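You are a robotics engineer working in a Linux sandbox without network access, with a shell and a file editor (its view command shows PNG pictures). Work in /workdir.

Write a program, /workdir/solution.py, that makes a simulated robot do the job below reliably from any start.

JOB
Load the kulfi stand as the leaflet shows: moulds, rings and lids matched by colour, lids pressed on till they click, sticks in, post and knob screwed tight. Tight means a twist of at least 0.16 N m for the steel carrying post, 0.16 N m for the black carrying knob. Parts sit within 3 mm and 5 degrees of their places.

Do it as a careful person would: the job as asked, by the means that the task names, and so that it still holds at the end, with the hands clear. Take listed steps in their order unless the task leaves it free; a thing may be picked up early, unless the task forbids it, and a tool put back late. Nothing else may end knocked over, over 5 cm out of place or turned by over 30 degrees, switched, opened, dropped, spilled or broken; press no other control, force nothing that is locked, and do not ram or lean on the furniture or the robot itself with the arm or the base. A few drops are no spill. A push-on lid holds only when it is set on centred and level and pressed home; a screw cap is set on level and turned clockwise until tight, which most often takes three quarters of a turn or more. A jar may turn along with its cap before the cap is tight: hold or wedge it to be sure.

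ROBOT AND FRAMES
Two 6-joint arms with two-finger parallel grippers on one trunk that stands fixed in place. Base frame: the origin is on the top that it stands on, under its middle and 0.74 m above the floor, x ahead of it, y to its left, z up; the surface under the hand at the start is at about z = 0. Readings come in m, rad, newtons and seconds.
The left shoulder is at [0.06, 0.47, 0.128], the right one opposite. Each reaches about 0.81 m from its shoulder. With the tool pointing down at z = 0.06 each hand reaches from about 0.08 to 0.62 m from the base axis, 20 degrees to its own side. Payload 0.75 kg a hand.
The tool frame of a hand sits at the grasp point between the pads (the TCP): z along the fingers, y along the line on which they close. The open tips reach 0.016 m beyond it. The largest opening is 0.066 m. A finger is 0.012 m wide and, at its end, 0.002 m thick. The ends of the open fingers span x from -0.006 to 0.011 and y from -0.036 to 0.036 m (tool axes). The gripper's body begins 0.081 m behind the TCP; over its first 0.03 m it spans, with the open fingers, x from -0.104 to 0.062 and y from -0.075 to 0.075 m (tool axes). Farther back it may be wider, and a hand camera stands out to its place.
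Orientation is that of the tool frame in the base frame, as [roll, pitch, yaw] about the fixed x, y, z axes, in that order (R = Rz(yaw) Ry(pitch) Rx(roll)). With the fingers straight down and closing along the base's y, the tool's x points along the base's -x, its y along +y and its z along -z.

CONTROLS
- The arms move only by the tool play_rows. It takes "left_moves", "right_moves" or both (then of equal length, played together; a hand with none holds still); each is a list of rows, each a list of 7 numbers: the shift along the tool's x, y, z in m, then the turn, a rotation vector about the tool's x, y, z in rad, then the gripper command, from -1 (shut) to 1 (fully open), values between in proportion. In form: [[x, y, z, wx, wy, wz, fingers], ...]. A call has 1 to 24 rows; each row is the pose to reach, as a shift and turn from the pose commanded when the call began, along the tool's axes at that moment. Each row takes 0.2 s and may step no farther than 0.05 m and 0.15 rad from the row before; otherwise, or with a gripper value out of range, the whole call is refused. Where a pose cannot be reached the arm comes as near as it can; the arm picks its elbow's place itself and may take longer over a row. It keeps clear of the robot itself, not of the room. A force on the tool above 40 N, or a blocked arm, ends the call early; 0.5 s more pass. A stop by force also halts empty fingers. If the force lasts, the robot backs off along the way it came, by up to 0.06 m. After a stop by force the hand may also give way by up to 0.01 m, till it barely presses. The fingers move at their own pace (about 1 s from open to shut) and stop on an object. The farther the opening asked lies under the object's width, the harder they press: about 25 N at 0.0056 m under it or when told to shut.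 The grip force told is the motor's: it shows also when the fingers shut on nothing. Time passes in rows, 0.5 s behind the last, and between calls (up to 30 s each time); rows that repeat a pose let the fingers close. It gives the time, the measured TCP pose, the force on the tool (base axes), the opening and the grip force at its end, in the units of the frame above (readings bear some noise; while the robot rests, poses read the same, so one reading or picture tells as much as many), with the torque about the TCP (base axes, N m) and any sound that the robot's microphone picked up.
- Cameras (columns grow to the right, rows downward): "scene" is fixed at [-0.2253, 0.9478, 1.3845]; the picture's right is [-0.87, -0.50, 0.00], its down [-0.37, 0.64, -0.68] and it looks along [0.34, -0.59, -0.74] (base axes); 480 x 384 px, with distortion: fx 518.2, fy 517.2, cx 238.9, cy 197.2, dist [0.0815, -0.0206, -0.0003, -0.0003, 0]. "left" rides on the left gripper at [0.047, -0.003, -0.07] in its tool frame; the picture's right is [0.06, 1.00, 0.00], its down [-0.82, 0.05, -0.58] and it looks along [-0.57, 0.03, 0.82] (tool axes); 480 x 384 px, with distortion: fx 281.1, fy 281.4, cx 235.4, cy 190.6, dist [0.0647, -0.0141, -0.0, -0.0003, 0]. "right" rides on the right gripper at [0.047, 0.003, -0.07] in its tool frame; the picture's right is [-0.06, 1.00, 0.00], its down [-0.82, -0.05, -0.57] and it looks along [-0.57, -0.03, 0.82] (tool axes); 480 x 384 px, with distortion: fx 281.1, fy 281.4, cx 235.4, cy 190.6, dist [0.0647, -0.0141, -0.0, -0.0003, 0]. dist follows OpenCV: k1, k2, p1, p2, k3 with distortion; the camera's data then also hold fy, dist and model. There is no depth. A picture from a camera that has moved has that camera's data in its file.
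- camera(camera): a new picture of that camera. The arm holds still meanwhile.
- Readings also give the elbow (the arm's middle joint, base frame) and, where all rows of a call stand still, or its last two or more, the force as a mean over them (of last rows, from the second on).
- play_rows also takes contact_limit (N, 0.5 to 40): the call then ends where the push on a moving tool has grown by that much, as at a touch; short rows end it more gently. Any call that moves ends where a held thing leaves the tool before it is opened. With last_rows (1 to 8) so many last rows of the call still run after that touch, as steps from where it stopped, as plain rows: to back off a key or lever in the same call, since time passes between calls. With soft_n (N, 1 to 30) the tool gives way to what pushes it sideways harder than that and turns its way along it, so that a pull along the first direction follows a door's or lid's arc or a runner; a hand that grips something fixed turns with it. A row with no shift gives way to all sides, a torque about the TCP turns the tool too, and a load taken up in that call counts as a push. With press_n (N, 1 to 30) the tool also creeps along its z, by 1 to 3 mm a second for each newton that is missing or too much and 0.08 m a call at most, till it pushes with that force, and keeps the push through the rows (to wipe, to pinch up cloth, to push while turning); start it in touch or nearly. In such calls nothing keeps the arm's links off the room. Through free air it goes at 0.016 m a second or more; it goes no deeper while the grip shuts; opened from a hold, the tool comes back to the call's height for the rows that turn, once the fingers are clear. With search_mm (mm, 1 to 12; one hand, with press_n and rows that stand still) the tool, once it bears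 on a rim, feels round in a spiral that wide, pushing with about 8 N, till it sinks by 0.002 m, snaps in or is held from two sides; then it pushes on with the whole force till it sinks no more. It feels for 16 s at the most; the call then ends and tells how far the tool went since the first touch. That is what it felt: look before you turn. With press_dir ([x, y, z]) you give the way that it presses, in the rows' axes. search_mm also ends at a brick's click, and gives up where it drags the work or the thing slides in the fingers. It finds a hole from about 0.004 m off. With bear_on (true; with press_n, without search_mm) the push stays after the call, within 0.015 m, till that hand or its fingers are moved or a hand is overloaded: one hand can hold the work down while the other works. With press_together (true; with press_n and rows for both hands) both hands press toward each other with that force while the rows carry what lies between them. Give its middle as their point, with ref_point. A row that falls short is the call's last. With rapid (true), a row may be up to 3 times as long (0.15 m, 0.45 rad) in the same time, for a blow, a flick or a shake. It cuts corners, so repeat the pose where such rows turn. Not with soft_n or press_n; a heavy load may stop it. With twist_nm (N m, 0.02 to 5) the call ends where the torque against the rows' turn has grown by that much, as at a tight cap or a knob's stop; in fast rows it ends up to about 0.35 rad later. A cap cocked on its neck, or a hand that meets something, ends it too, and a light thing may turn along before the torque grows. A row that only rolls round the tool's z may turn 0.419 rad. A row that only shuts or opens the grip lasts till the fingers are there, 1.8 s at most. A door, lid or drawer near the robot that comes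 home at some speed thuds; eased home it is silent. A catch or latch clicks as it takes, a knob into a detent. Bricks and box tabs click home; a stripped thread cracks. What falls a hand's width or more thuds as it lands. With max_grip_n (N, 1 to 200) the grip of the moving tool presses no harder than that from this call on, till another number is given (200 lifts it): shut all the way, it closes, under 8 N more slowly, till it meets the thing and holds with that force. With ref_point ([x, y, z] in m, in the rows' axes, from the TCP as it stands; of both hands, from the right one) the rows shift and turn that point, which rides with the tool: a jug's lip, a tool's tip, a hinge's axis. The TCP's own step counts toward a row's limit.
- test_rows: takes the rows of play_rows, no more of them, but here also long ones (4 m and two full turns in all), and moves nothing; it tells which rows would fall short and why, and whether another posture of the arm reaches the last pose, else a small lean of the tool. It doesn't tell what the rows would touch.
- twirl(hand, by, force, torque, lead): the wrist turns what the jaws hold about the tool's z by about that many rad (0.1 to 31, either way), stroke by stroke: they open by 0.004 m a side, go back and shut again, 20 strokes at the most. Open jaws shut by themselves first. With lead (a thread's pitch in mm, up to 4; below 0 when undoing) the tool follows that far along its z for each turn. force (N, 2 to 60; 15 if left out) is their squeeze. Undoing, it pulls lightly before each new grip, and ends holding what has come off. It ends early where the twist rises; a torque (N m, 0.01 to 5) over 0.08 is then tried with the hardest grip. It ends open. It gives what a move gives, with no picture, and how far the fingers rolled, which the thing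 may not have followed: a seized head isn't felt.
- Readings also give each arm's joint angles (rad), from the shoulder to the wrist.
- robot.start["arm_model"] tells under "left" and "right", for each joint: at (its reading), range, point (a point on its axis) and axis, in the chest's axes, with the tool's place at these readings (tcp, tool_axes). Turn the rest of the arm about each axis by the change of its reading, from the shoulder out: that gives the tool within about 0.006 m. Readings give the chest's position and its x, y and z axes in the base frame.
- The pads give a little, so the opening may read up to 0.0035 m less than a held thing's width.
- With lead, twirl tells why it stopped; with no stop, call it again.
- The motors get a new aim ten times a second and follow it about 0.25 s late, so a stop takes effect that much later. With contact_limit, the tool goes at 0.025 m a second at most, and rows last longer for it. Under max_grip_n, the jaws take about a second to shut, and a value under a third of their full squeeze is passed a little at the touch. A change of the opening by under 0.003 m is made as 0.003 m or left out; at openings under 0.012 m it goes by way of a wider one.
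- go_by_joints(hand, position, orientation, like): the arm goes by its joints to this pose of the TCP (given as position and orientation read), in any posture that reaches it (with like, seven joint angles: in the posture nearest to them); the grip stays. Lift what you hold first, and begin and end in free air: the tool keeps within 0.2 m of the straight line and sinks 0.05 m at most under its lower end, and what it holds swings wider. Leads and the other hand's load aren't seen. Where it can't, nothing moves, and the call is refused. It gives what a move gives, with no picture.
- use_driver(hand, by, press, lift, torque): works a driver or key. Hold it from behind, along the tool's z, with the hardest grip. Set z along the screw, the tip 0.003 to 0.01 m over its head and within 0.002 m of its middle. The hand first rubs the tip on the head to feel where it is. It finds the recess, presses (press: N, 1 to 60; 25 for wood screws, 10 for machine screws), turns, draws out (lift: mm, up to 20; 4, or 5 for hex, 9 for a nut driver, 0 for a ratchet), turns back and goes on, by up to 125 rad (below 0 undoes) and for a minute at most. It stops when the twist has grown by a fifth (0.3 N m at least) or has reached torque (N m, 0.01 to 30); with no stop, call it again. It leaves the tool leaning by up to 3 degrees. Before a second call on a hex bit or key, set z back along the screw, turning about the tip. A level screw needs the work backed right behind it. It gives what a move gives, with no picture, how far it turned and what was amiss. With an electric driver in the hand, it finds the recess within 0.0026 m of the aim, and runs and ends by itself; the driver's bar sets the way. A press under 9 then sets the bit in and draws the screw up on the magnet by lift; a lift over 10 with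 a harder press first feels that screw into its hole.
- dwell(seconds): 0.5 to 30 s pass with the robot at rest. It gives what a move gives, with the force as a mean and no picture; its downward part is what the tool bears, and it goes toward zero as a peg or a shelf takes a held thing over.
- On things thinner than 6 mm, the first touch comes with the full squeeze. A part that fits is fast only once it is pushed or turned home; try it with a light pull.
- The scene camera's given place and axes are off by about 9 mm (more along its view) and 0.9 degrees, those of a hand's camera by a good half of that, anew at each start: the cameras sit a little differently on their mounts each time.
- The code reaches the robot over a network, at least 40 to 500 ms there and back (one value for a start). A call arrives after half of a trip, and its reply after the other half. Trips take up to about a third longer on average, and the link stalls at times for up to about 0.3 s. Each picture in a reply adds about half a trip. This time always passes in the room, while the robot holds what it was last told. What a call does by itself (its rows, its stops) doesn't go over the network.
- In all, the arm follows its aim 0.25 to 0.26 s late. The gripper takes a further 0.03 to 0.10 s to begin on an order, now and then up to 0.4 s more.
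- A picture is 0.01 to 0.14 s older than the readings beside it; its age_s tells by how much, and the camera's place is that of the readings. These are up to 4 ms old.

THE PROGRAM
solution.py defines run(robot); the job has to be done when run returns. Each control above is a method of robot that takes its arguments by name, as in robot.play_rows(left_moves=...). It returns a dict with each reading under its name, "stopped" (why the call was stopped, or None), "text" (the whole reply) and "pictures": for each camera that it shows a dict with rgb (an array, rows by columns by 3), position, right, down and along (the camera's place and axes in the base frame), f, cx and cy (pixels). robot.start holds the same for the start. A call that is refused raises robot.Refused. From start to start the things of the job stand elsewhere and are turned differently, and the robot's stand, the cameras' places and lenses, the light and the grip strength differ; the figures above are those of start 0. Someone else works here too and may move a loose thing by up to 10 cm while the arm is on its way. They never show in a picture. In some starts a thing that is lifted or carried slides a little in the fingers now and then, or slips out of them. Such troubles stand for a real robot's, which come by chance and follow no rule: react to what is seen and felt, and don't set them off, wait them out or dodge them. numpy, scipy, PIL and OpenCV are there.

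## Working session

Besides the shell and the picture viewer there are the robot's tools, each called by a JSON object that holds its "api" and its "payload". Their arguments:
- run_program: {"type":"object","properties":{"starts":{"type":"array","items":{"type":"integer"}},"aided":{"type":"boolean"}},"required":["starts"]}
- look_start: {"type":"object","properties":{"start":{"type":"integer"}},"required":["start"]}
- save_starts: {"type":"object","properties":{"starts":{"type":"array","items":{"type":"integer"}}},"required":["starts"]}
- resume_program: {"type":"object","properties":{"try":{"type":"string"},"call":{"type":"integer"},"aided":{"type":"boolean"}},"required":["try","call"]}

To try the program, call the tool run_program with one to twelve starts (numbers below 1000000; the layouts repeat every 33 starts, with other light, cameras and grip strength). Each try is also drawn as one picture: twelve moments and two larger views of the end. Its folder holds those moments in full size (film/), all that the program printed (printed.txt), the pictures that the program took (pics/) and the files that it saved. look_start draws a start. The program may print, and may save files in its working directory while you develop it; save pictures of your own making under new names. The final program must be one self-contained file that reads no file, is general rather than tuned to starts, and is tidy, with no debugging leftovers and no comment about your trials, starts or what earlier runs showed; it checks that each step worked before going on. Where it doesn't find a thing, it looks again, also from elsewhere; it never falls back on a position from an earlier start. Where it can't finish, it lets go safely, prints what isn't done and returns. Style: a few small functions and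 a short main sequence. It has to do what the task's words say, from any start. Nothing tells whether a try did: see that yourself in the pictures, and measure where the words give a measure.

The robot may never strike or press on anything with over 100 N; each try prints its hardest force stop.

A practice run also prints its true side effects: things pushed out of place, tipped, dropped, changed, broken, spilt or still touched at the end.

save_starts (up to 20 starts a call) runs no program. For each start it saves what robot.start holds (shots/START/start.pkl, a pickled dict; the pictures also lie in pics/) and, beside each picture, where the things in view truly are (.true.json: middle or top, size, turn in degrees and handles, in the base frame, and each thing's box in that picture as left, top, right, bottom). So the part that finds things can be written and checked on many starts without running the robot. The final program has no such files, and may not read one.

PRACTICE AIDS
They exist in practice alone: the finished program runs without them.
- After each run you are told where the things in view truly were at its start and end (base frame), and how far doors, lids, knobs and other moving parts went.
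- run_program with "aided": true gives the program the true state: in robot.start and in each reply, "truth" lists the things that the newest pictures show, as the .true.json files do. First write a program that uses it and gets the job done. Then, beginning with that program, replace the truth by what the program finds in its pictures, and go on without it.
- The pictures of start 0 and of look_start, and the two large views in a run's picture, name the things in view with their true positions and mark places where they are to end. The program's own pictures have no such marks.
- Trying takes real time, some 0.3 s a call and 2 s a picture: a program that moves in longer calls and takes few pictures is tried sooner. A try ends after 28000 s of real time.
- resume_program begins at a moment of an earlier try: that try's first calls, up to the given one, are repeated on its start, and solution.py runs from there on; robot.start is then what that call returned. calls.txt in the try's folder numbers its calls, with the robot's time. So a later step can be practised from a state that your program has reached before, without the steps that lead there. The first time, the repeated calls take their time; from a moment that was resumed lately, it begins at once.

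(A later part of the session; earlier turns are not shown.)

```bash
cd /workdir; cat src/h_carry.py src/i_put.py
```

```text
# ---------------------------------------------------------------- taking and carrying

PAST_LOAD = (-0.13, 0, 0.99)  # the line of sight that passes a held part (tool axes)
NUDGES = [(0, 0)] * 2 + [(size, sixths * np.pi / 3) for size in (1, 1.8) for sixths in (0, 3, 1, 4, 2, 5)]  # after each miss
SLIDES = np.array([(-3, 0, 0), (3, 0, 0), (0, 0, 5), (0, 0, -6), (0, 0, -12), (-3, 0, 4), (3, 0, -8), (0, 0, -20)]) * 1e-3
DETOUR = 1.0  # what setting a part down on its way costs, beside the awkwardness of the holds
Move = collections.namedtuple("Move", "cost arm held yaw spot")


def measure(part, views, start, shift=0.004, tilt=0.0):
    """The part's pose near start, or None if it does not show there."""
    shape = part.done and part.mounted_shape or part.shape
    fit = Fit(views, shape, start, np.array([shift, shift, 0.003, tilt, tilt, 0]), (12, 8, 5, 3, 2), part.grip, [part])
    return fit.pose if fit.share > 0.35 and fit.count > 12 else None


def gripping(arm, part):
    return -0.006 < arm.value("width") - part.width < 0.003


def check_grip(arm, view):
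    """Measures how the load sits in the fingers now; gives how far its foot has shifted."""
    part, before, fit = arm.load, arm.held, None
    if not arm.laden():
        raise Trouble("it has left the fingers")
    play = np.array([0.004, 0.002, 0.004, 0.015, part.sway, 0])
    for start in [before, arm.taken] + [before @ pose(slide) for slide in SLIDES]:
        trial = Fit([view], part.body, view.tool @ start, play, (9, 6, 4, 3, 2), part.grip, [part])
        if fit is None or trial.score > fit.score + 4:
            fit = trial
        if fit.share > 0.85:
            break
    if fit.share > 0.35:
        arm.held = inv(view.tool) @ fit.pose
        view.things = [(thing, fit.pose if thing is part else T) for thing, T in view.things]
    return norm(arm.held[:3, 3] - before[:3, 3])


def leaving(table, arm, part, held, spot, spare=0.01):
    """Cost and yaw for leaving the part at a spot or, with none, at its place."""
    if spot is None:
        return stance(arm, part.place, held, table.obstacles(part, part.host), part.width + 0.01, part.entry + 0.025, spare)
    return stance(arm, spot, held, table.obstacles(part), part.width + 0.01, 0.045, spare)


def plan(table, part, start, spot=None):
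    """The arm and the hold that best suit taking the part at start and leaving it at a spot or its place."""
    best = Move(np.inf, None, None, None, None)
    for lean, arm in itertools.product(sorted(np.arange(-6, 21) * 0.05, key=part.awkwardness), table.arms):
        held, cost = hold(part, lean), part.awkwardness(lean)
        if cost < best.cost and norm(start[:3, 3] - arm.shoulder) < REACH + arm.hand_length:
            cost += leaving(table, arm, part, held, spot)[0]
            if cost < best.cost:
                more, yaw = stance(arm, start, held, table.obstacles(part), min(WIDEST, part.width + 0.02), part.depth)
                best = min(best, Move(cost + more, arm, held, yaw, spot), key=lambda move: move.cost)
    return best


def route(table, part):
    """The part's best next move: to its place, or to a free spot from which either hand takes it anew."""
    best = plan(table, part, part.pose)
    for spot in table.free_spots(part) if part.stands and best.cost > DETOUR else ():
        cost = DETOUR + plan(table, part, spot).cost
        if cost < best.cost:
            move = plan(table, part, part.pose, spot)
            best = min(best, move._replace(cost=move.cost + cost), key=lambda move: move.cost)
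    return best


def take(table, arm, part, held, yaw, views):
    """Looks at the part once more from close by, grips it and lifts it."""
    table.go(arm, holding(part.pose, yaw, held) @ BACK)
    seen = measure(part, views + [table.look(arm)], part.pose, 0.004, part.wobble)
    if seen is None:
        raise Trouble("it has been moved")
    part.found, T = seen, holding(seen, yaw, held)
    arm.move(T @ pose((0, 0, -0.025)))
    arm.settle(T @ pose((0, 0, -0.025)), PAD, 0.002)
    if part.height < 0.03 and measure(part, [table.look(arm)], seen) is None:
        raise Trouble("it has been moved")
    arm.move(T, 0.007)
    arm.settle(T, PAD, 0.0014)
    arm.set_fingers(0)
    held = inv(arm.tool()) @ facing(seen, yaw)
    if not gripping(arm, part):
        let_go(arm, part)
        raise Trouble("the fingers missed it")
    arm.load = part
    arm.held = arm.taken = shifted(held, -apply(held, part.grip * UP) * [0, 1, 0])
    arm.move(shifted(arm.tool(), part.depth * UP), 0.012)
    if arm.value("finger_force") < 10 or not gripping(arm, part):
        arm.play([arm.aim] * 5, touching=True)
        check_grip(arm, table.look(arm))


def draw_back(arm):
    arm.move(hover(arm, arm.tool() @ BACK, bulk(arm), 0), 0.015)


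def let_go(arm, part):
    """Opens the fingers and draws them back."""
    arm.ease()
    arm.set_fingers(max(part.width + 0.01, arm.value("width") + 0.008))
    arm.load = None
    draw_back(arm)


def leaving_yaw(table, arm, spot=None):
    _, yaw = leaving(table, arm, arm.load, arm.held, spot, -0.003)
    if yaw is None:
        raise OutOfReach("its place is out of reach")
    return yaw


def spare_spot(table, arm):
    """The handiest place to leave the load: a free spot, or where it came from."""
    spots = table.free_spots(arm.load) * arm.load.stands + [arm.load.found]
    return min(spots, key=lambda spot: leaving(table, arm, arm.load, arm.held, spot, -0.003)[0])


def set_down(table, arm, spot):
    """Stands the load on that spot."""
    part, yaw = arm.load, leaving_yaw(table, arm, spot)
    table.go(arm, shifted(holding(spot, yaw, arm.held), 0.045 * UP))
    check_grip(arm, table.look(arm))
    T = holding(spot, yaw, arm.held)
    arm.settle(shifted(T, 0.045 * UP), arm.held[:3, 3], 0.001)
    arm.move(shifted(T, 0.008 * UP), 0.008, touching=True)
    arm.sink(shifted(T, -0.002 * UP), arm.held[:3, 3])
    part.found, part.rest = shifted(spot, above(arm, T) * [1, 1, 0]), spot[2, 3]
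    let_go(arm, part)


def choose_stick(table, stick):
    """Sticks are all alike: takes the one that is handiest for this lid."""
    def cost(other):
        stick.found, other.found = other.found, stick.found
        value = plan(table, stick, stick.found).cost
        stick.found, other.found = other.found, stick.found
        return value

    best = min((other for other in table.sticks if other.found is not None and not other.done), key=cost, default=stick)
    stick.found, best.found = best.found, stick.found


def fetch(table, part):
    """Looks at the part where it was last seen and picks it up; if it is not there, looks for it."""
    table.stand.just_found = False
    for turn, shift in ((0, None), (0, 0.0), (0.9, None), (0, 0.25), (-0.9, -0.2)):
        if shift is not None:
            table.survey(shift)
        if isinstance(part, Stick):
            choose_stick(table, part)
        if part.pose is None:
            continue
        cost, arm, held, yaw, part.stop = route(table, part)
        if arm is None:
            continue
        arm.opening = min(WIDEST, part.width + 0.02)
        table.go(arm, overview(arm, part.point(part.grip), table.safe_height(), turn=turn))
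        view = table.look(arm)
        seen = measure(part, [view], part.pose, 0.01, part.wobble)
        if seen is not None:
            part.found = seen
            return take(table, arm, part, held, yaw, [view] * bool(part.wobble))
    raise Trouble("it is nowhere to be seen within reach")


def find_place(table, part, views):
    """The part's place, measured on what it goes onto."""
    host = None if part.host is table.stand else measure(part.host, views, part.host.pose)
    if host is None:
        table.check_stand(views)
        return part.place
    return shifted(part.place, (host[:3, 3] - part.host.point(0)) * [1, 1, 0])


def bring(table, arm):
    """Carries the load to just above its place, measuring both; gives the tool pose that has it in place."""
    part = arm.load
    yaw, lean = leaving_yaw(table, arm), np.arcsin(arm.held[2, 0])
    mouth = apply(part.place, part.entry * UP)
    table.go(arm, overview(arm, mouth, table.safe_height(), PAST_LOAD, lean, yaw - arm.bearing(mouth)))
    first = table.look(arm)
    check_grip(arm, first)
    if isinstance(part, Knob):
        table.check_stand([first])
    place = find_place(table, part, [first])
    for _ in range(3):
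        T = shifted(holding(place, yaw, arm.held), part.entry * UP)
        arm.move(arm.over(T, 0.025))
        arm.move(arm.over(T, 0.011), 0.006)
        view = table.look(arm)
        if check_grip(arm, view) < 0.003:
            break
    size, turn = NUDGES[part.misses % len(NUDGES)]
    T = holding(shifted(find_place(table, part, [first, view]), size * part.leeway * heading(yaw + turn)), yaw, arm.held)
    arm.settle(shifted(T, part.entry * UP), arm.held[:3, 3], 0.0006, ahead=True)
    return T


def above(arm, T):
    """How far the load's foot is from where T has it."""
    return apply(arm.tool(), arm.held[:3, 3]) - apply(T, arm.held[:3, 3])


# ---------------------------------------------------------------- putting the parts in place

def back_off(arm):
    arm.load.misses += 1
    arm.ease()
    arm.move(shifted(arm.tool(), 0.02 * UP), 0.008)
    raise Missed("it did not go in")


def enter(arm, T, below):
    """Lowers the load till its foot is less than that far above its place; lifts it again if it lands on a rim."""
    for extra in (0.003, 0.0045):
        arm.sink(shifted(T, (below - extra) * UP), arm.held[:3, 3])
        if above(arm, T)[2] < below:
            return
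    back_off(arm)


def release(arm, part, T):
    part.found = shifted(part.place, (apply(T, arm.held[:3, 3]) - part.place[:3, 3]) * [1, 1, 0])
    let_go(arm, part)


def confirm(table, arm, part):
    """Looks whether a part sits where it was let go, from other sides too if need be; then it is done."""
    place = part.found
    for turn in (None, 0, 0.9):
        if turn is not None:
            table.go(arm, overview(arm, part.point(part.grip), table.safe_height(), turn=turn))
        seen = measure(part, [table.look(arm)], place, 0.004, 0.01)
        if seen is not None:
            part.found, part.done = seen, norm((seen - place)[:3, 3] * [0.5, 0.5, 1]) < 0.003
        if part.done:
            return
    raise Trouble("it does not sit in its place")


def seat_mould(table, arm, mould, T):
    arm.move(shifted(T, 0.008 * UP), 0.008, touching=True)
    enter(arm, T, 0.004)
    table.check_stand([table.look(arm)])
    release(arm, mould, T)
    confirm(table, arm, mould)


def press_till_click(arm, force, floor):
    """Presses harder by up to that force, till a click is heard or the hand is down to floor."""
    for _ in range(round(force / 2.5)):
        if "snap" in arm.sounds or arm.tool()[2, 3] < floor or arm.press(2.5):
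            break
    return "snap" in arm.sounds


def press_from_above(table, arm, lid, T):
    """Presses a lid that lies loose on its mould home with the fingertips."""
    seen = measure(lid, [table.look(arm)], lid.found, 0.004, 0.05)
    if seen is None or norm((seen - lid.found)[:3, 3]) > 0.005:
        raise Trouble("it lies askew")
    tip = np.array([0.003 + 0.005 * np.clip(T[2, 0] / -0.1, -1, 1), 0, 0.016])
    T = shifted(T, apply(seen, lid.height * UP) - apply(T, tip))
    arm.opening = 0.026
    arm.move(arm.over(T, 0.015), 0.01)
    arm.settle(T, tip, 0.001, ahead=True)
    arm.sink(T, tip)
    lid.done = press_till_click(arm, 25, T[2, 3] - 0.012)
    arm.ease()
    draw_back(arm)
    if not lid.done:
        raise Trouble("it did not click")


def press_lid(table, arm, lid, T):
    arm.sounds = ""
    enter(arm, T, 0.0052)
    lid.done = press_till_click(arm, 20, T[2, 3] - 0.003)
    release(arm, lid, T)
    if not lid.done:
        press_from_above(table, arm, lid, T)


def insert_stick(table, arm, stick, T):
    enter(arm, T, stick.entry - 0.008)
    T = shifted(T, (stick.place[:3, 3] - apply(T, arm.held[:3, 3])) * [1, 1, 0])
    arm.move(shifted(T, 0.005 * UP), 0.006, touching=True)
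    arm.settle(shifted(T, 0.004 * UP), apply(arm.held, 0.045 * UP), 0.0015)
    release(arm, stick, T)
    confirm(table, arm, stick)


def set_on_thread(table, arm, part, T):
    enter(arm, T, part.entry - 0.003)
    arm.sink(shifted(T, (part.thread - 0.0015) * UP), arm.held[:3, 3])
    part.done = True
    let_go(arm, part)


def load(table, part, put):
    """Brings one part to its place; where that fails time after time, by way of a fresh grip."""
    part.tries += 1
    if part.tries % 5 == 0 and part.stands and table.busy.laden():
        part.stop = spare_spot(table, table.busy)
    for _ in range(4):
        if part.done:
            return
        if not table.busy.laden():
            table.busy.load = None
            fetch(table, part)
        if part.stop is None:
            put(table, table.busy, part, bring(table, table.busy))
        else:
            set_down(table, table.busy, part.stop)
    if not part.done:
        raise Trouble("no hold takes it to its place")


# ---------------------------------------------------------------- screwing

TIGHT = 0.16  # N m


def yaw_of(arm):
    across = arm.tool()[:3, 1]
    return np.arctan2(-across[0], across[1])


def arc(arm, part, held, yaw, drop=0.0):
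    """Joints that turn the hand about the part's axis to that yaw, sinking by drop."""
    middle = arm.bearing(part.place[:3, 3])
    start, path = middle + wrap(yaw_of(arm) - middle), [arm.joints()]
    if held[2, 2] < -0.9999:
        return [path[0] + share * (start - yaw) * arm.clockwise for share in paces(abs(yaw - start) / 0.13)]
    first = pose(apply(arm.tool(), held[:3, 3]))
    for share in paces(abs(yaw - start) / 0.09):
        path.append(arm.solve(holding(shifted(first, -share * drop * UP), start + share * (yaw - start), held), path[-1]))
        if path[-1] is None:
            return None
    return path[1:]


def turning_hold(part, lean):
    return hold(part, lean, PAD[0] if lean else 0.001)


def stroke_for(arm, part):
    """The least lean that lets the arm turn the part a good way: lean, and the yaws from start to end of a stroke."""
    for lean in np.arange(0, 0.9, 0.05):
        held, middle = turning_hold(part, lean), arm.bearing(part.place[:3, 3])
        for half in np.arange(2.7 if lean == 0 else 1.2, 0.75, -0.1):
            ends = [shifted(holding(part.on_thread, middle + turn, held), 0.001 * UP) for turn in (half, -half)]
            if all(arm.stretch(T) < REACH and arm.solve(T) is not None for T in ends):
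                return lean, np.array([middle + half, middle - half])
    return np.inf, None


def grip_in_place(table, arm, part, held, yaw):
    """Closes the fingers on a part that sits on its thread."""
    table.check_stand([table.look(arm)])
    T = holding(part.on_thread, yaw, held)
    arm.move(T, 0.007)
    arm.settle(T, PAD, 0.0008)
    arm.ease()
    arm.set_fingers(0)
    if not gripping(arm, part):
        raise Trouble("the fingers missed it")


def loosen_grip(arm, part):
    arm.ease()
    arm.set_fingers(part.width + 0.02)


def stroke(table, arm, part, held, yaws):
    """Grips the part and turns it from the first yaw to the last; tells whether it got stiff on the way."""
    arm.follow(arc(arm, part, held, yaws[0]))
    grip_in_place(table, arm, part, held, yaws[0])
    before = apply(arm.tool(), held[:3, 3])
    stiff = arm.follow(arc(arm, part, held, yaws[1], np.ptp(yaws) * PITCH), touching=True, twist_nm=0.12)
    part.turned += wrap(yaws.mean() - yaw_of(arm)) + np.ptp(yaws) / 2
    table.stand.found = shifted(table.stand.found, (apply(arm.tool(), held[:3, 3]) - before) * [0.7, 0.7, 0])
    loosen_grip(arm, part)
    return bool(stiff)


def tighten(table, arm, part, held, yaw):
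    """Takes a fresh grip and turns on in small steps; gives the greatest twist, less the joint's own friction."""
    arm.move(holding(part.on_thread, yaw, held), 0.01)
    arm.play([arm.aim + 0.04 * arm.clockwise])
    idle, best = arm.twist_felt(), 0.0
    grip_in_place(table, arm, part, held, yaw - 0.04)
    for _ in range(12):
        if best < 1.4 * TIGHT and gripping(arm, part):
            arm.play([arm.aim + 0.025 * arm.clockwise], touching=True)
            best = max(best, arm.twist_felt() - idle)
    loosen_grip(arm, part)
    return best


def screw_tight(table, part):
    """Turns the part down stroke by stroke, with the arm that has to lean less, till the twist is what is asked."""
    (lean, yaws), arm = min(((stroke_for(arm, part), arm) for arm in table.arms), key=lambda choice: choice[0][0])
    if yaws is None:
        raise Trouble("it is out of reach")
    held, arm.opening = turning_hold(part, lean), part.width + 0.02
    table.go(arm, hover(arm, holding(part.on_thread, yaws.mean(), held), bulk(arm), apply(part.on_thread, part.height * UP)[2] + 0.01))
    table.check_stand([table.look(arm)])
    arm.move(holding(part.on_thread, yaws.mean(), held), 0.01)
    try:
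        for _ in range(int((part.thread / PITCH + 12 - part.turned) / np.ptp(yaws)) + 5 - part.stalls):
            if stroke(table, arm, part, held, yaws):
                part.stalls += 1
                if part.turned > part.thread / PITCH - 4 or part.stalls > 2:
                    twist_nm = tighten(table, arm, part, hold(part, lean), yaws.mean())
                    part.tight = twist_nm > TIGHT * max(1.25 - 0.05 * part.stalls, 1.05)
                if part.tight or part.stalls > 6:
                    break
    finally:
        let_go(arm, part)
    if not part.tight:
        raise Trouble("it does not get tight")
```

```bash
cd /workdir; cat src/m_main.py src/g_work.py
```

```text
# ---------------------------------------------------------------- the job

def insist(name, step, *arguments):
    """Does a step; starts it over from what then shows whenever it does not work, up to a limit."""
    patience = 7.0
    while True:
        try:
            return step(*arguments)
        except Trouble as trouble:
            patience -= 0.25 if isinstance(trouble, Missed) else 1
            if patience <= 0:
                raise Trouble(f"{name}: {trouble}") from trouble


def load_stand(table):
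    insist("stand", calibrate, table)
    insist("table", table.survey)
    for group, put, arm in ((table.moulds, seat_mould, table.left), (table.lids, press_lid, table.right),
                            (table.sticks, insert_stick, table.right)):
        for part in sorted(group, key=lambda part: -norm(part.place[:3, 3] - arm.shoulder)):
            insist(part.name, load, table, part, put)
    for part in (table.post, table.knob):
        insist(part.name, load, table, part, set_on_thread)
        insist(part.name, screw_tight, table, part)


def clear_hands(table):
    """Puts back whatever is still held and takes the hands away."""
    arm = table.busy
    with contextlib.suppress(Trouble):
        if arm.laden():
            set_down(table, arm, spare_spot(table, arm))
    with contextlib.suppress(Trouble):
        table.go(arm, parked(arm))


def run(robot):
    table = Table([Arm(robot, name) for name in ("left", "right")])
    try:
        load_stand(table)
    except Trouble as trouble:
        print(f"Giving up ({trouble}).")
        print("Not in place:", ", ".join(part.name for part in table.parts if not part.done) or "nothing")
        print("Not tight:", ", ".join(part.name for part in (table.post, table.knob) if not part.tight))
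    clear_hands(table)


# ---------------------------------------------------------------- the table and what stands on it

SWEEPS = ((0.17, (1.8, 1.1, 0.45, -0.15)), (0.36, (0.0, 0.6, 1.2, 1.7)), (0.54, (1.35, 0.85, 0.35)))  # from a shoulder: radius, bearings


class Table:
    """The stand, the parts, and where they were last seen."""

    def __init__(self, arms):
        self.left, self.right = self.arms = arms
        self.stand = Stand(None)
        self.moulds = [Mould(colour, self.stand) for colour in COLOURS]
        self.lids = [Lid(mould) for mould in self.moulds]
        self.sticks = [Stick(lid) for lid in self.lids]
        self.post = Post(self.stand)
        self.knob = Knob(self.post)
        self.parts = [*self.moulds, *self.lids, *self.sticks, self.post, self.knob]
        self.blocks, self.bare, self.busy = np.zeros((0, 4)), None, self.left

    def obstacles(self, *but):
        things = [thing for thing in (self.stand, *self.parts) if thing.pose is not None and thing not in but]
        feet = [(*arm.shoulder[:2], radius, top) for arm in self.arms for radius, top in ((0.1, 0.025), (0.065, 0.16))]
        return np.vstack([MAST, (0, 0, 0.055, 0.06), feet, self.blocks,
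                          [(*thing.point(thing.height)[:2], thing.radius, thing.point(thing.height)[2]) for thing in things]])

    def safe_height(self):
        return max([0.125] + [part.point(part.height)[2] for part in self.parts if part.pose is not None]) + 0.025

    def go(self, arm, T):
        """Takes that hand to T, once the other is out of the way."""
        if self.busy is not arm:
            travel(self.busy, parked(self.busy), self.safe_height())
        self.busy = arm
        travel(arm, T, self.safe_height())

    def look(self, arm):
        return self.place_things(arm.look())

    def place_things(self, view):
        arm = view.arm
        things = [(thing, view.tool @ arm.held if thing is arm.load else thing.pose) for thing in (self.stand, *self.parts)]
        view.things = [(thing, T) for thing, T in things if T is not None]
        return view

    def survey(self, shift=0.0):
        """Looks over the whole table and notes where the loose parts, the wooden blocks and free room are."""
        views = []
        for arm, (radius, bearings) in itertools.product(self.arms[::-1], SWEEPS):
            for bearing in bearings:
                spot = arm.shoulder * [1, 1, 0] + radius * heading(-arm.side * (bearing + shift))
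                with contextlib.suppress(OutOfReach):
                    self.go(arm, overview(arm, spot, self.safe_height(), lean=(radius - 0.45) * 0.9, distance=0.38))
                    views.append(arm.look())
        self.take_stock(views)

    def take_stock(self, views):
        loose = [part for part in self.parts if not part.done]
        sticks = [part for part in loose if isinstance(part, Stick)]
        for group in [[part] for part in loose if part not in sticks] + [sticks] * bool(sticks):
            places = [place for place, _ in likely_places(group[0], views) if norm(place - self.stand.point(0)) > self.stand.radius]
            for part, place in itertools.zip_longest(group, places[:len(group)]):
                part.found = None if place is None else pose(place + part.rest * UP)
        self.blocks = np.array([(x, y, 0.01, 0.032) for x, y, _ in painted(views, "wood", 0.028, 0)]).reshape(-1, 4)
        self.bare = np.vstack([painted(views, "table", 0, 0.04), *(part.point(0) * [1, 1, 0] for part in loose if part.found is not None)])

    def free_spots(self, part):
        """Some places, well apart, where the part can stand; first those that both arms reach with ease."""
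        spots, obstacles, chosen = self.bare[self.bare[:, 0] > 0.1], self.obstacles(part), []
        room = np.array([clearance(spot[None], obstacles) for spot in spots])
        far = sum(np.maximum(norm(spots[:, :2] - arm.shoulder[:2]) - 0.5, 0) for arm in self.arms)
        for index in np.argsort(far - 0.5 * np.minimum(room, 0.09)):
            if len(chosen) < 8 and room[index] > part.radius + 0.03 and all(norm(spots[index] - spot) > 0.06 for spot in chosen):
                chosen.append(spots[index])
        return [pose(spot) for spot in chosen]

    def see_stand(self, views):
        """Brings the stand's pose up to date; tells whether it shows about where it was."""
        stand, loaded = self.stand, [part for part in self.moulds + self.lids if part.done]
        shape = stand.shape + [Cone(cone.paints, cone.z0, cone.r0, cone.z1, cone.r1, at=apply(inv(stand.pose), part.point(0)))
                               for part in loaded for cone in part.shape if not cone.hole]
        level = facing(pose(stand.point(0) * [1, 1, 0]), np.arctan2(stand.pose[1, 0], stand.pose[0, 0]))
        play, fits = np.array([0.004, 0.004, 0.0003, 0.001, 0.001, 0.03]), []
        for shift in (np.zeros(3), *0.007 * heading(np.arange(6) * np.pi / 3)):
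            fits.append(Fit(views, shape, shifted(level, shift), play, (10, 6, 4), own=[stand, *loaded]))
            if fits[0].share > 0.4 and norm(fits[0].change[:3]) < 0.0025:
                break
        fit = max(fits, key=lambda fit: fit.score)
        if fit.count > 14 and fit.share > 0.33:
            stand.found = fit.pose
        return stand.found is fit.pose or stand.just_found and fit.score > -8

    def refind_stand(self, arm):
        """Looks for the stand from high above, by the topmost thing of each colour."""
        heights = [max([RING_TOP] + [part.point(part.height)[2] for part in pair if part.done]) - 0.004
                   for pair in zip(self.moulds, self.lids)]
        before, self.stand.just_found = self.stand.found, False
        for ray in ((-0.24, 0, 0.97), (-0.26, 0.45, 0.86), (-0.26, -0.45, 0.86)):
            self.go(arm, overview(arm, apply(before, 0.08 * UP), self.safe_height(), ray, distance=0.34))
            view = self.look(arm)
            rough = spot_stand(view, before[:2, 3], 0.14, heights, np.array([0.015, 0.015, 1e-5, 1e-5, 1e-5, 0.1]))
            self.stand.found = before if rough is None else rough
            self.place_things(view)
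            if self.see_stand([view]):
                self.stand.just_found = True
                return
        self.stand.found = before
        raise Trouble("the stand is nowhere to be seen")

    def check_stand(self, views):
        if not self.see_stand(views):
            self.refind_stand(views[0].arm)
            raise Trouble("the stand has been moved")


def painted(views, paint, height, margin):
    """Points of the table over which, at that height and for a margin around, the paint shows."""
    grid = floor_grid(*WORK_AREA, height)[::4, ::4]
    hits, shown = (sum(sample(image(view), view.project(grid)) for view in views)
                   for image in (lambda view: view.mask(paint), lambda view: view.clear))
    size = 2 * int(margin / (4 * CELL)) + 1
    return grid[cv2.erode((hits > 0.5 * shown + 0.2).astype(np.uint8), np.ones((size, size))) > 0]
```

```bash
cd /workdir; cat n.sh; grep -n "screw_tight\|tighten\|stroke" runs/033_start313/notes.txt | cut -c1-200 | tail -70; cat src/dev.py
```

```text
#!/bin/bash
# n.sh run from-pattern [to-pattern]
sed -n "/${2:-=====}/,/${3:-ZZZZ}/p" /workdir/runs/$1*/notes.txt | grep -v -e calib -e survey | tr -s ' ' | sed 's/\[ /[/g; s/ \]/]/g; s/-0\. /0 /g; s/\b0\. /0 /g' | cut -c1-${W:-150}
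385: 635 stroke False 1.6025
389: 644 stroke False 3.2032
393: 655 stroke False 4.8056
397: 666 stroke False 6.4082
401: 678 stroke False 8.0151
405: 695 stroke False 9.6196
409: 704 stroke False 11.2281
413: 712 stroke False 12.8316
417: 726 stroke False 14.4313
421: 737 stroke False 16.0364
425: 748 stroke False 17.6457
429: 757 stroke False 19.2523
433: 768 stroke False 20.8579
437: 777 stroke False 22.4674
441: 785 stroke False 24.067
446: 796 stroke True 25.0138
452: 811 tighten 0.224
486: 872 stroke False 1.6018
490: 883 stroke False 3.2046
495: 893 stroke True 4.798
499: 903 stroke False 6.4013
503: 912 stroke False 8.008
508: 920 stroke True 8.2623
512: 931 stroke False 9.867
517: 942 stroke True 9.9578
534: 989 tighten 0.1288
538:1001 stroke False 11.5607
542:1011 stroke False 13.1672
546:1020 stroke False 14.7779
550:1029 stroke False 16.3891
554:1041 stroke False 17.9921
558:1049 stroke False 19.6024
562:1064 stroke False 21.2042
566:1075 stroke False 22.8103
570:1085 stroke False 24.4136
574:1093 stroke False 26.0165
578:1101 stroke False 27.6208
582:1109 stroke False 29.2218
586:1123 stroke False 30.8241
590:1135 stroke False 32.4266
595:1146 stroke True 32.4856
612:1193 tighten 0.1219
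616:1201 stroke False 34.0923
620:1210 stroke False 35.6962
625:1221 stroke True 36.5623
632:1239 tighten 0.2369


import pickle, time, os, sys, glob
np.set_printoptions(precision=4, suppress=True, linewidth=220)
NOTES, REC = [], []
class Capped(Exception): pass
class Logged:
    def __init__(s, robot):
        s.r = robot; s.start = robot.start; s.Refused = robot.Refused; s.log = []; Logged.me = s; s.t0 = time.time()
    def __getattr__(s, fn):
        def f(**k):
            if len(s.log) > 1900 or time.time() - s.t0 > 6500: raise Capped()
            r = getattr(s.r, fn)(**k)
            keep = dict(r)
            if r.get('pictures'):
                keep['pictures'] = {n: dict(p, rgb=None) for n, p in r['pictures'].items() if fn == 'camera'}
            s.log.append((fn, k, keep))
            extra = {a: b for a, b in r.items() if not (a in s.start or a in ('taken', 'truth') or 'joints allow' in a or 'mean force' in a or 'stops so far' in a or a.startswith('stopped'))}
            if extra or r['stopped']: note('  !', fn, r['stopped'], extra)
            return r
        return f
def note(*a):
    NOTES.append('%4d ' % len(Logged.me.log) + ' '.join(str(round(x, 4) if isinstance(x, float) else x) for x in a))
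def dump(**extra):
    extra['rec'] = REC
    open('notes.txt', 'w').write('\n'.join(NOTES) + '\n')
    pickle.dump((Logged.me.start, Logged.me.log, extra), open('log.pkl', 'wb'))
def mm(x): return (np.asarray(x) * 1e3).round(1)
def watch(owner, name, after=None, before=None):
    f = owner[name] if isinstance(owner, dict) else getattr(owner, name)
    def g(*a, **k):
        if before: before(*a, **k)
        try: r = f(*a, **k)
        except Trouble as t:
            if name in ('load', 'screw_tight', 'calibrate'): note('TROUBLE', t)
            raise
        if after: after(r, *a, **k)
        return r
    if isinstance(owner, dict): owner[name] = g
    else: setattr(owner, name, g)
G = globals()
FITS = []
def snap_(v): return (getattr(v, 'id', None), [(t.name, T) for t, T in v.things])
def best_fit(): 
    f = max(FITS, key=lambda f: f.score); n = len(FITS); FITS.clear(); return n, f.count, round(f.share, 2), mm(f.change), f.pose[:3, 3]
watch(Fit, '__init__', lambda r, s, *a, **k: FITS.append(s))
watch(Arm, 'look', lambda v, s: setattr(v, 'id', len(Logged.me.log)))
def a_measure(r, part, views, start, *a):
    note('measure', part.name, *best_fit()[1:]); REC.append(('measure', part.name, [snap_(v) for v in views], start, a, r))
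watch(G, 'measure', a_measure, lambda *a: FITS.clear())
def b_grip(arm, view): FITS.clear(); arm._b = arm.held, snap_(view)
def a_grip(r, arm, view):
    p = arm.load; note('in hand', p.name, *best_fit()[:3], mm(untwist(pose(-p.grip*UP) @ inv(arm._b[0]) @ arm.held @ pose(p.grip*UP))), 'w', view.width)
    REC.append(('grip', p.name, [arm._b[1]], arm._b[0], (), arm.held))
watch(G, 'check_grip', a_grip, b_grip)
def b_stand(t, views): FITS.clear(); t._b = t.stand.found
def a_stand(r, t, views): note('stand', r, *best_fit(), 'yaw', round(np.arctan2(t.stand.found[1, 0], t.stand.found[0, 0]), 3)); REC.append(('stand', 'stand', [snap_(v) for v in views], t._b, (), t.stand.found))
watch(Table, 'see_stand', a_stand, b_stand)
watch(Table, 'refind_stand', None, lambda *a: note('refind'))
watch(Table, 'take_stock', lambda r, t, *a: note('survey', [(p.name[:3], None if p.found is None else p.found[:2, 3].round(3).tolist()) for p in t.parts if not p.done]))
watch(G, 'likely_places', lambda r, part, *a: note('  survey scores', part.name, [round(float(s), 2) for p, s in r[:8 if isinstance(part, Stick) else 3]]))
watch(G, 'adjust', lambda r, arms, s: s[-1][1].shape is not RINGS and note('calib', r[0][:2, 3], r[1].round(1), mm(s[-1][0].arm.errors)))
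watch(G, 'route', lambda r, t, part: note('plan', part.name, r.cost, *(() if r.arm is None else (r.arm.name, 'lean', round(np.arcsin(r.held[2, 0]), 2), 'turn', round(r.yaw - r.arm.bearing(part.pose[:3, 3]), 2), None if r.spot is None else r.spot[:2, 3]))))
def a_settle(r, arm, T, point, within, ahead=False):
    q = arm.sunk(T, point) if ahead else arm.joints()
    if within < 0.002: note('settle', sys._getframe(2).f_code.co_name, mm(apply(arm.tool(q), point) - apply(T, point)), *([mm(apply(arm.tool(), point) - apply(T, point))[2]] * ahead))
watch(Arm, 'settle', a_settle)
watch(Arm, 'sink', lambda r, arm, T, point: note('sink', mm(apply(arm.tool(), point) - apply(T, point)), 'z', mm(apply(arm.tool(), point)[2]), arm.value('contact_force')))
watch(Arm, 'press', lambda r, arm, f: note('  press', mm(arm.tool()[:3, 3]), arm.value('contact_force')))
watch(Arm, 'set_fingers', lambda r, arm, o: o == 0 and note('grip', arm.value('width'), arm.value('finger_force')))
watch(G, 'release', None, lambda arm, part, T: note('release', mm(above(arm, T)), 'vs nominal', mm(apply(arm.tool(), arm.held[:3, 3]) - part.place[:3, 3])))
watch(G, 'set_down', None, lambda *a: note('SET DOWN'))
watch(G, 'press_from_above', None, lambda *a: note('FROM ABOVE'))
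watch(G, 'stroke_for', lambda r, arm, part: note('screw', arm.name, r[0], r[1] is not None and np.ptp(r[1])))
watch(G, 'stroke', lambda r, t, arm, part, *a: note('stroke', r, part.turned))
watch(Arm, 'twist_felt', lambda r, arm: note('  twist', r))
watch(G, 'tighten', lambda r, *a: note('tighten', r))
watch(G, 'calibrate'); watch(G, 'screw_tight', None, lambda t, part: checkpoint(part.name + '_on', t))
SEEN = set()
def b_load(t, part, put):
    kind = type(part).__name__
    if kind not in SEEN: SEEN.add(kind); checkpoint(kind, t)
    note('=====', part.name, 'clock', Logged.me.log[-1][2].get('clock') if Logged.me.log else 0, 'real', round(time.time() - Logged.me.t0), 'cpu', round(time.process_time()))
watch(G, 'load', None, b_load)

def checkpoint(name, table):
    note('CHECKPOINT', name)
    things = [table.stand] + table.parts
    pickle.dump(dict(calls=len(Logged.me.log), start={k: v for k, v in Logged.me.start.items()}, blocks=table.blocks, bare=table.bare, busy=table.arms.index(table.busy),
        arms=[(a.errors, a.aim, a.opening, a.balance, a.reading) for a in table.arms],
        things=[(t.found, t.done, getattr(t, 'turned', 0), getattr(t, 'tight', 0)) for t in things]), open(f'cp_{name}.pkl', 'wb'))
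def restore(robot, path):
    cp = pickle.load(open(path, 'rb'))
    robot.start = cp['start']
    arms = [Arm(robot, n) for n in ('left', 'right')]
    for a, x in zip(arms, cp['arms']): a.errors, a.aim, a.opening, a.balance, a.reading = x
    table = Table(arms)
    table.blocks, table.bare, table.busy = cp['blocks'], cp['bare'], arms[cp['busy']]
    for t, x in zip([table.stand] + table.parts, cp['things']):
        t.found, t.done = x[:2]
        if isinstance(t, Screwed): t.turned, t.tight = x[2:]
    return table
def resume_path(robot):
    if robot.start['clock'] < 1: return None
    best = []
    for p in sorted(glob.glob('/workdir/runs/*/cp_*.pkl')):
        if p < '/workdir/runs/029': continue
        cp = pickle.load(open(p, 'rb'))
        best.append((sum(norm(np.array(a[4][n + '_position']) - robot.start[n + '_position']) for a, n in zip(cp['arms'], ('left', 'right'))), p))
    note('resume', min(best)); return min(best)[1]
```

```bash
cd /workdir; cat src/e_parts.py src/f_plan.py
```

```text
# ---------------------------------------------------------------- the parts and how to find them

PITCH = 0.00125 / (2 * np.pi)  # m per rad
WORK_AREA = (0.25, 0), (0.39, 0.63)  # middle and half sizes


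def lathed(paints, *profile):
    """The cones of a round thing, from its heights and radii in mm."""
    profile = np.array(profile) * 1e-3
    return [Cone(paints, *a, *b) for a, b in zip(profile, profile[1:])]


class Part:
    """A round part; its frame is at the middle of its foot.

    grip: the height at which it is held. depth: how far it is lifted to come free. entry: how high above its place
    it meets what it goes onto. probes: each a height, two radii, paints, and whether they show there.
    """

    usual_lean, easy_lean = 0.2, 0.4  # rad that the fingers like to lean as they hold it, and up to which the camera sees well
    wobble, sway = 0.0, 0.06  # rad that it may tilt where it stands, and in the fingers
    stands, rest = True, 0.0  # whether it can stand on the bare table, and how high its foot lies at the start
    leeway = 0.0018  # about how far it may be off and still go in
    held_shape = mounted_shape = None

    def __init__(self, name, host=None, seat=(0, 0, 0)):
        self.name, self.host, self.seat = name, host, pose(seat)
        self.found, self.stop, self.done = None, None, False  # stop: a spot to set it down on first
        self.tries, self.misses = 0, 0

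    @property
    def pose(self):
        return self.host.pose @ self.seat if self.done else self.found

    @property
    def place(self):
        return self.host.pose @ self.seat

    @property
    def body(self):
        return self.held_shape or self.shape

    def awkwardness(self, lean):
        return 1.5 * abs(lean - self.usual_lean) + 8 * max(0, lean - self.easy_lean) + 2 * max(0, -lean)

    def point(self, height):
        return apply(self.pose, height * UP)


class Stand(Part):
    height, radius, shape = 0.05, 0.098, RINGS[::2]
    just_found = False  # if so, a view that shows next to nothing of it raises no doubt

    def __init__(self, found):
        super().__init__("stand")
        self.found = found


class Mould(Part):
    height, radius, grip, width, depth, entry = 0.095, 0.0215, 0.077, 0.0415, 0.05, 0.039
    rest = 0.003

    def __init__(self, colour, stand):
        super().__init__(colour + " mould", stand, RING_PLACES[colour] + 0.0085 * UP)
        self.colour, paints = colour, (colour,)
        self.shape = lathed(paints, (0, 13), (72, 21.15), (95, 21.05))
        self.shape.append(Cone(paints, 0.0867, 0.0197, 0.095, 0.0195, hole=True))
        self.probes = [(0.091, 0.006, 0.013, ("kulfi",), True), (0.098, 0.018, 0.0225, paints, True),
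                       (0.055, 0, 0.013, (colour, "kulfi"), True)]


class Lid(Part):
    height, radius, grip, width, depth, entry = 0.014, 0.0245, 0.011, 0.049, 0.02, 0.008
    sway = 0.015

    def __init__(self, mould):
        super().__init__(mould.colour + " lid", mould, 0.0867 * UP)
        self.colour, paints = mould.colour, (mould.colour,)
        self.shape = lathed(paints, (0, 24.2), (14, 24.5))
        self.probes = [(0.01, 0.014, 0.022, paints, True), (0.012, 0.007, 0.014, paints, True),
                       (0.01, 0.03, 0.036, paints, False)]


class Stick(Part):
    height, radius, grip, width, depth, entry = 0.089, 0.0075, 0.071, 0.0128, 0.035, 0.052
    wobble, sway, stands, rest = 0.03, 0.02, False, 0.0065

    def __init__(self, lid):
        super().__init__(lid.colour + " mould's stick", lid, -0.038 * UP)
        shaft, handle = [(0, 0.4), (3.3, 2.7), (51.6, 2.7)], [(51.7, 7.6), (54, 7.6), (54.1, 6.6), (85.1, 6.6), (89, 4.5)]
        self.shape = lathed(("dull",), *shaft, *handle) + lathed(None, (-1, 12), (28, 12))
        self.held_shape = lathed(ANY, *shaft, *handle)
        self.probes = [(0.091, 0, 0.004, ("white",), True), (0.065, 0, 0.004, ("white",), True),
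                       (0.078, 0.018, 0.024, ("white",), False), (0.026, 0.012, 0.024, ("wood",), True)]


class Screwed(Part):
    """A part that goes down a thread of that length."""

    usual_lean, leeway, thread, turned, stalls, tight = 0.0, 0.001, 0.0, 0.0, 0, False

    @property
    def on_thread(self):
        return shifted(self.place, max(0.0, self.thread - self.turned * PITCH) * UP)


class Post(Screwed):
    height, radius, grip, width, depth, entry = 0.119, 0.0135, 0.094, 0.026, 0.025, 0.0156
    easy_lean, rest, thread = 0.27, 0.0045, 0.005

    def __init__(self, stand):
        super().__init__("post", stand, 0.055 * UP)
        self.shape = lathed(("steel",), (104.5, 13.2), (105, 13.2))
        self.mounted_shape = lathed((), (104.5, 13.2), (105, 13.2)) + lathed(None, (106, 4), (119, 4))
        self.held_shape = (lathed(("dull",), (104.5, 13.2), (105, 13.2)) + lathed((), (18.7, 12), (18.9, 12))
                           + lathed((), (24.2, 6.8), (24.4, 6.8)) + lathed(None, (106, 4), (119, 4))
                           + lathed(None, (25.5, 6.6), (50, 6.6), (86, 6.6), (86.1, 13.2), (103, 13.2)))

    @property
    def probes(self):
        return [(0.111, 0, 0.011, ("steel",), True), (0.111, 0.019, 0.025, ("steel",), False),
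                (0.026, 0.015, 0.03, ("wood" if self.rest else "table",), True), (0.026, 0.056, 0.065, ("wood",), False)]


class Knob(Screwed):
    height, radius, grip, width, depth, entry = 0.024, 0.017, 0.011, 0.0335, 0.02, 0.014
    sway, thread = 0.01, 0.0077

    def __init__(self, post):
        super().__init__("knob", post, 0.1054 * UP)
        self.shape = lathed(ANY, (0, 16.9), (21.6, 16.9), (23.6, 15))
        self.probes = [(0.018, 0, 0.015, ("black", "grey"), True), (0.015, 0.026, 0.033, ("table", "wood"), True),
                       (0.015, 0.024, 0.03, ("black", "grey"), False)]


def likely_places(part, views):
    """The places where the views best match the part's probes, with their scores, best first."""
    floor, total, seen = floor_grid(*WORK_AREA, 0), 0, 0
    for view in views:
        match, shown = 1, 1
        for height, inner, outer, paints, wanted in part.probes:
            pixels = view.project(floor + height * UP)
            share = cv2.filter2D(sample(view.mask(*paints), pixels), -1, band(inner, outer))
            match, shown = match * (share if wanted else 1 - share), shown * sample(view.clear, pixels)
        weight = cv2.erode(shown, np.ones((9, 9))) * norm(floor - view.camera[:3, 3]) ** -4
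        total, seen = total + weight * match, seen + weight
    score = (total / (seen + 8)).astype(np.float32)
    peaks = (score == cv2.dilate(score, np.ones((15, 15)))) & (score > 0.02)
    order = np.argsort(-score[peaks])
    return list(zip(floor[peaks][order], score[peaks][order]))


# ---------------------------------------------------------------- room for the hand

PAD = np.array([0.003, 0.0, 0.008])  # the point between the pads that is set on a part's axis
BACK = pose((0, 0, -0.06))  # from a grasp to the look before it


def hand_points(opening):
    """Points on the fingers and on the gripper's body, in the tool frame."""
    share = np.linspace(0, 1, 12)[:, None, None]
    tip = np.array([(x, y, 0.016) for x in (-0.004, 0.009) for y in (0, 0.003)])
    root = np.array([(x, y, -0.081) for x in (-0.03, 0.035) for y in (0.004, 0.042)])
    finger = (tip + share * (root - tip)).reshape(-1, 3) + [0, opening / 2, 0]
    across = np.linspace(-0.075, 0.075, 13)
    body = [(x, y, -0.081) for x in np.linspace(-0.104, 0.062, 14) for y in across]
    flank = [(0.062, y, z) for z in (-0.096, -0.111) for y in across]
    camera = [(x, y, -0.066) for x in (0.04, 0.056) for y in (-0.012, 0, 0.012)]
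    return np.vstack([finger, finger * [1, -1, 1], body, flank, camera])


def bulk(arm):
    """Points on the hand and on its load, in the tool frame."""
    if arm.load is None:
        return hand_points(arm.opening)
    rim = arm.load.radius * heading(np.arange(8) * np.pi / 4)
    return np.vstack([hand_points(arm.load.width), apply(arm.held, np.vstack([rim, rim + arm.load.height * UP]))])


def clearance(points, obstacles):
    """The least distance from points to upright cylinders."""
    gap = cdist(points[:, :2], obstacles[:, :2]) - obstacles[:, 2]
    return float(np.maximum(gap, points[:, None, 2] - obstacles[:, 3]).min())


def hold(part, lean, across=PAD[0]):
    """The part's pose in the tool frame when it is gripped with that lean."""
    return inv(tool_pose(part.grip * UP, 0, lean) @ pose((-across, 0, -PAD[2])))


def facing(place, yaw):
    return place @ pose(turn=(0, 0, yaw - np.arctan2(place[1, 0], place[0, 0])))


def holding(place, yaw, held):
    """The tool pose that has the held part at that place."""
    return facing(place, yaw) @ inv(held)


def stance(arm, place, held, obstacles, opening, rise, spare=0.01):
    """The best way to turn the hand for a part at that place and up to rise above it: its cost and yaw."""
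    best, points = (np.inf, None), hand_points(opening)
    for turn in sorted(np.arange(-2.4, 2.5, 0.3), key=abs):
        if 0.3 * abs(turn) > best[0]:
            break
        yaw = arm.bearing(place[:3, 3]) + turn
        T = holding(place, yaw, held)
        poses = [T, shifted(T, rise * UP), T @ BACK]
        if max(arm.stretch(S) for S in poses) > REACH - spare or not all(map(arm.roomy, poses)):
            continue
        q = arm.solve(T)
        if q is None or any(arm.solve(S, q) is None for S in poses[1:]):
            continue
        swept = np.vstack([apply(T @ pose((0, 0, -back)), points) for back in (0, 0.02, 0.04, 0.06)])
        room = min(clearance(swept, obstacles), apply(T, points[96:])[:, 2].min() - 0.004)
        cost = 0.3 * abs(turn) + 2 * max(0, 0.3 - abs(q[4])) + 60 * max(0, 0.012 - room) + 600 * max(0, 0.003 - room)
        cost += 100 * max(0, max(map(arm.stretch, poses)) - REACH + 0.01)
        if cost < best[0] and room > -0.004:
            best = cost, yaw
    return best


def hover(arm, T, points, height):
    """T raised till the points are that high, and tilted if the arm cannot reach it otherwise."""
    foot, axis = apply(T, points[apply(T, points)[:, 2].argmin()]), heading(arm.bearing(T[:3, 3]) - np.pi / 2)
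    for cramped, tilt in itertools.product((False, True), sorted(np.arange(-0.8, 1.0, 0.06), key=abs)):
        S = pose(foot, tilt * axis) @ pose(-foot) @ T
        S = shifted(S, max(0.0, height - apply(S, points)[:, 2].min()) * UP)
        if arm.stretch(S) < REACH and (cramped or arm.roomy(S)) and arm.solve(S) is not None:
            return S
    raise OutOfReach(f"the {arm.name} arm cannot reach over there")


def crossing(arm, start, goal, points, height, splits=2):
    """A swing from joints to joints, bent upward where it would dip, and away from the mast."""
    path = arm.swing(goal, start)
    poses = [arm.forward(q + arm.errors[:6])[0] for q in path]
    close = min(clearance(apply(T, HAND_CORNERS), MAST[None]) for T in poses) < 0.015
    if splits and (close or min(apply(T, points)[:, 2].min() for T in poses) < height - 0.01):
        T = poses[len(poses) // 2]
        middle = arm.solve(hover(arm, shifted(T, close * 0.06 * unit(T[:3, 3] * [1, 1, 0])), points, height + 0.005))
        return crossing(arm, start, middle, points, height, splits - 1) + crossing(arm, middle, goal, points, height, splits - 1)
    return path


def travel(arm, T, height):
    """Goes to T by way of a height that clears everything."""
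    points, path = bulk(arm), [arm.joints()]
    if apply(arm.tool(), points)[:, 2].min() < height - 0.01:
        path += arm.line(hover(arm, arm.tool(), points, height), 0.03) or []
    above = hover(arm, T, points, height)
    path += crossing(arm, path[-1], arm.solve(above), points, height)
    down = [] if np.allclose(above, T) else arm.line(T, 0.025, path[-1])
    arm.expect_free(arm.follow(None if down is None else path[1:] + down))


def overview(arm, point, height, ray=(-0.24, 0, 0.97), lean=0.0, turn=0.0, distance=0.16):
    """A pose from which the point shows along that ray, with the hand and its load above that height."""
    for change, share in itertools.product(sorted(np.arange(-0.7, 1.1, 0.07), key=abs), (1, 0.5, 0)):
        T = eye_on(arm, point, distance, turn * share, lean + change, ray=ray)
        back = -T[:3, :3] @ ray
        T = shifted(T, back * max(0.0, height - apply(T, bulk(arm))[:, 2].min()) / max(back[2], 0.1))
        if arm.stretch(T) < REACH - 0.005 and arm.roomy(T) and arm.solve(T) is not None:
            return T
    raise OutOfReach(f"the {arm.name} arm cannot look there")
```

```bash
cd /workdir; sed -n 478,640p runs/033_start313/notes.txt | cut -c1-170 | grep -v "stand True" | tr -s ' '
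```

```text
 857 sink [-1.2 0.5 1.2] z 167.5 [-5.4 -7.7 -0.8]
 860 CHECKPOINT knob_on
 860 screw left 0.55 1.6
 860 screw right 0.2 1.6
 867 settle grip_in_place [ 0.2 -0. -0.3]
 869 grip 0.0321 33.0
 872 stroke False 1.6018
 878 settle grip_in_place [-0.6 -0.1 -1.6]
 880 grip 0.0326 33.5
 883 stroke False 3.2046
 888 settle grip_in_place [ 0.4 0.6 -0.2]
 890 grip 0.0326 32.9
 891 ! play_rows stopped in row 19 (right hand): the torque grew by the amount asked; the commanded pose is now the measured one {}
 893 stroke True 4.798
 898 settle grip_in_place [ 0.2 -0.2 0.3]
 900 grip 0.0323 32.5
 903 stroke False 6.4013
 907 settle grip_in_place [ 0.3 -0.2 -0.3]
 909 grip 0.0328 33.1
 912 stroke False 8.008
 915 settle grip_in_place [ 0.2 -0.4 0.2]
 917 grip 0.0315 33.3
 918 ! play_rows stopped in row 4 (right hand): the torque grew by the amount asked; the commanded pose is now the measured one {}
 920 stroke True 8.2623
 926 settle grip_in_place [ 0.1 -0.1 -0.1]
 928 grip 0.033 32.9
 931 stroke False 9.867
 937 settle grip_in_place [-0.5 0.6 -0.4]
 939 grip 0.0315 32.9
 940 ! play_rows stopped in row 3 (right hand): the torque grew by the amount asked; the commanded pose is now the measured one {}
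 942 stroke True 9.9578
 946 twist 0.0567
 949 settle grip_in_place [0. 0.3 0.8]
 951 grip 0.0326 33.0
 954 twist 0.138
 957 twist 0.1502
 960 twist 0.1588
 963 twist 0.1439
 966 twist 0.1435
 969 twist 0.1786
 972 twist 0.1613
 975 twist 0.1685
 978 twist 0.1818
 981 twist 0.1686
 984 twist 0.1598
 987 twist 0.1855
 989 tighten 0.1288
 996 settle grip_in_place [0.3 0.3 0.8]
 998 grip 0.0326 33.4
1001 stroke False 11.5607
1006 settle grip_in_place [-0.1 -0.1 -0.7]
1008 grip 0.0323 33.2
1011 stroke False 13.1672
1015 settle grip_in_place [0.8 0.2 0. ]
1017 grip 0.0315 32.9
1020 stroke False 14.7779
1024 settle grip_in_place [0.2 0.7 0.1]
1026 grip 0.0328 33.3
1029 stroke False 16.3891
1036 settle grip_in_place [ 0.4 0.7 -0.7]
1038 grip 0.0321 33.1
1041 stroke False 17.9921
1044 settle grip_in_place [ 0.1 -0.1 1. ]
1046 grip 0.0323 33.0
1049 stroke False 19.6024
1059 settle grip_in_place [-0.8 -0.5 -2. ]
1061 grip 0.0326 32.2
1064 stroke False 21.2042
1070 settle grip_in_place [0.1 0.6 0.5]
1072 grip 0.0319 32.5
1075 stroke False 22.8103
1080 settle grip_in_place [-0.2 0.2 -1.2]
1082 grip 0.0328 33.1
1085 stroke False 24.4136
1088 settle grip_in_place [-0.1 -0.7 -0.3]
1090 grip 0.0319 33.1
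1093 stroke False 26.0165
1096 settle grip_in_place [ 0.2 -0.2 1.3]
1098 grip 0.0326 33.8
1101 stroke False 27.6208
1104 settle grip_in_place [-0.1 -0.7 0.1]
1106 grip 0.0326 33.4
1109 stroke False 29.2218
1118 settle grip_in_place [ 0.3 -0.5 -0.9]
1120 grip 0.0321 33.0
1123 stroke False 30.8241
1130 settle grip_in_place [-0.3 0.2 0.2]
1132 grip 0.0328 32.8
1135 stroke False 32.4266
1141 settle grip_in_place [-0.2 0.9 -0.8]
1143 grip 0.0315 33.2
1144 ! play_rows stopped in row 3 (right hand): the torque grew by the amount asked; the commanded pose is now the measured one {}
1146 stroke True 32.4856
1150 twist 0.0863
1153 settle grip_in_place [0. 0.6 1. ]
1155 grip 0.0328 33.6
1158 twist 0.1123
1161 twist 0.1627
1164 twist 0.1739
1167 twist 0.1578
1170 twist 0.1879
1173 twist 0.2078
1176 twist 0.1919
1179 twist 0.1921
1182 twist 0.1786
1185 twist 0.1863
1188 twist 0.1924
1191 twist 0.2082
1193 tighten 0.1219
1196 settle grip_in_place [ 0.4 0.3 -0.7]
1198 grip 0.0328 32.8
1201 stroke False 34.0923
1205 settle grip_in_place [-0.2 0.1 -0.1]
1207 grip 0.0321 32.6
1210 stroke False 35.6962
1216 settle grip_in_place [0.4 0.8 1. ]
1218 grip 0.0328 33.4
1219 ! play_rows stopped in row 11 (right hand): the torque grew by the amount asked; the commanded pose is now the measured one {}
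1221 stroke True 36.5623
1225 twist 0.0791
1229 settle grip_in_place [ 0. -0.2 -1.6]
1231 grip 0.0323 33.2
1234 twist 0.2981
1237 twist 0.316
1239 tighten 0.2369
1243 END real 2449 cpu 157 MB 217
```

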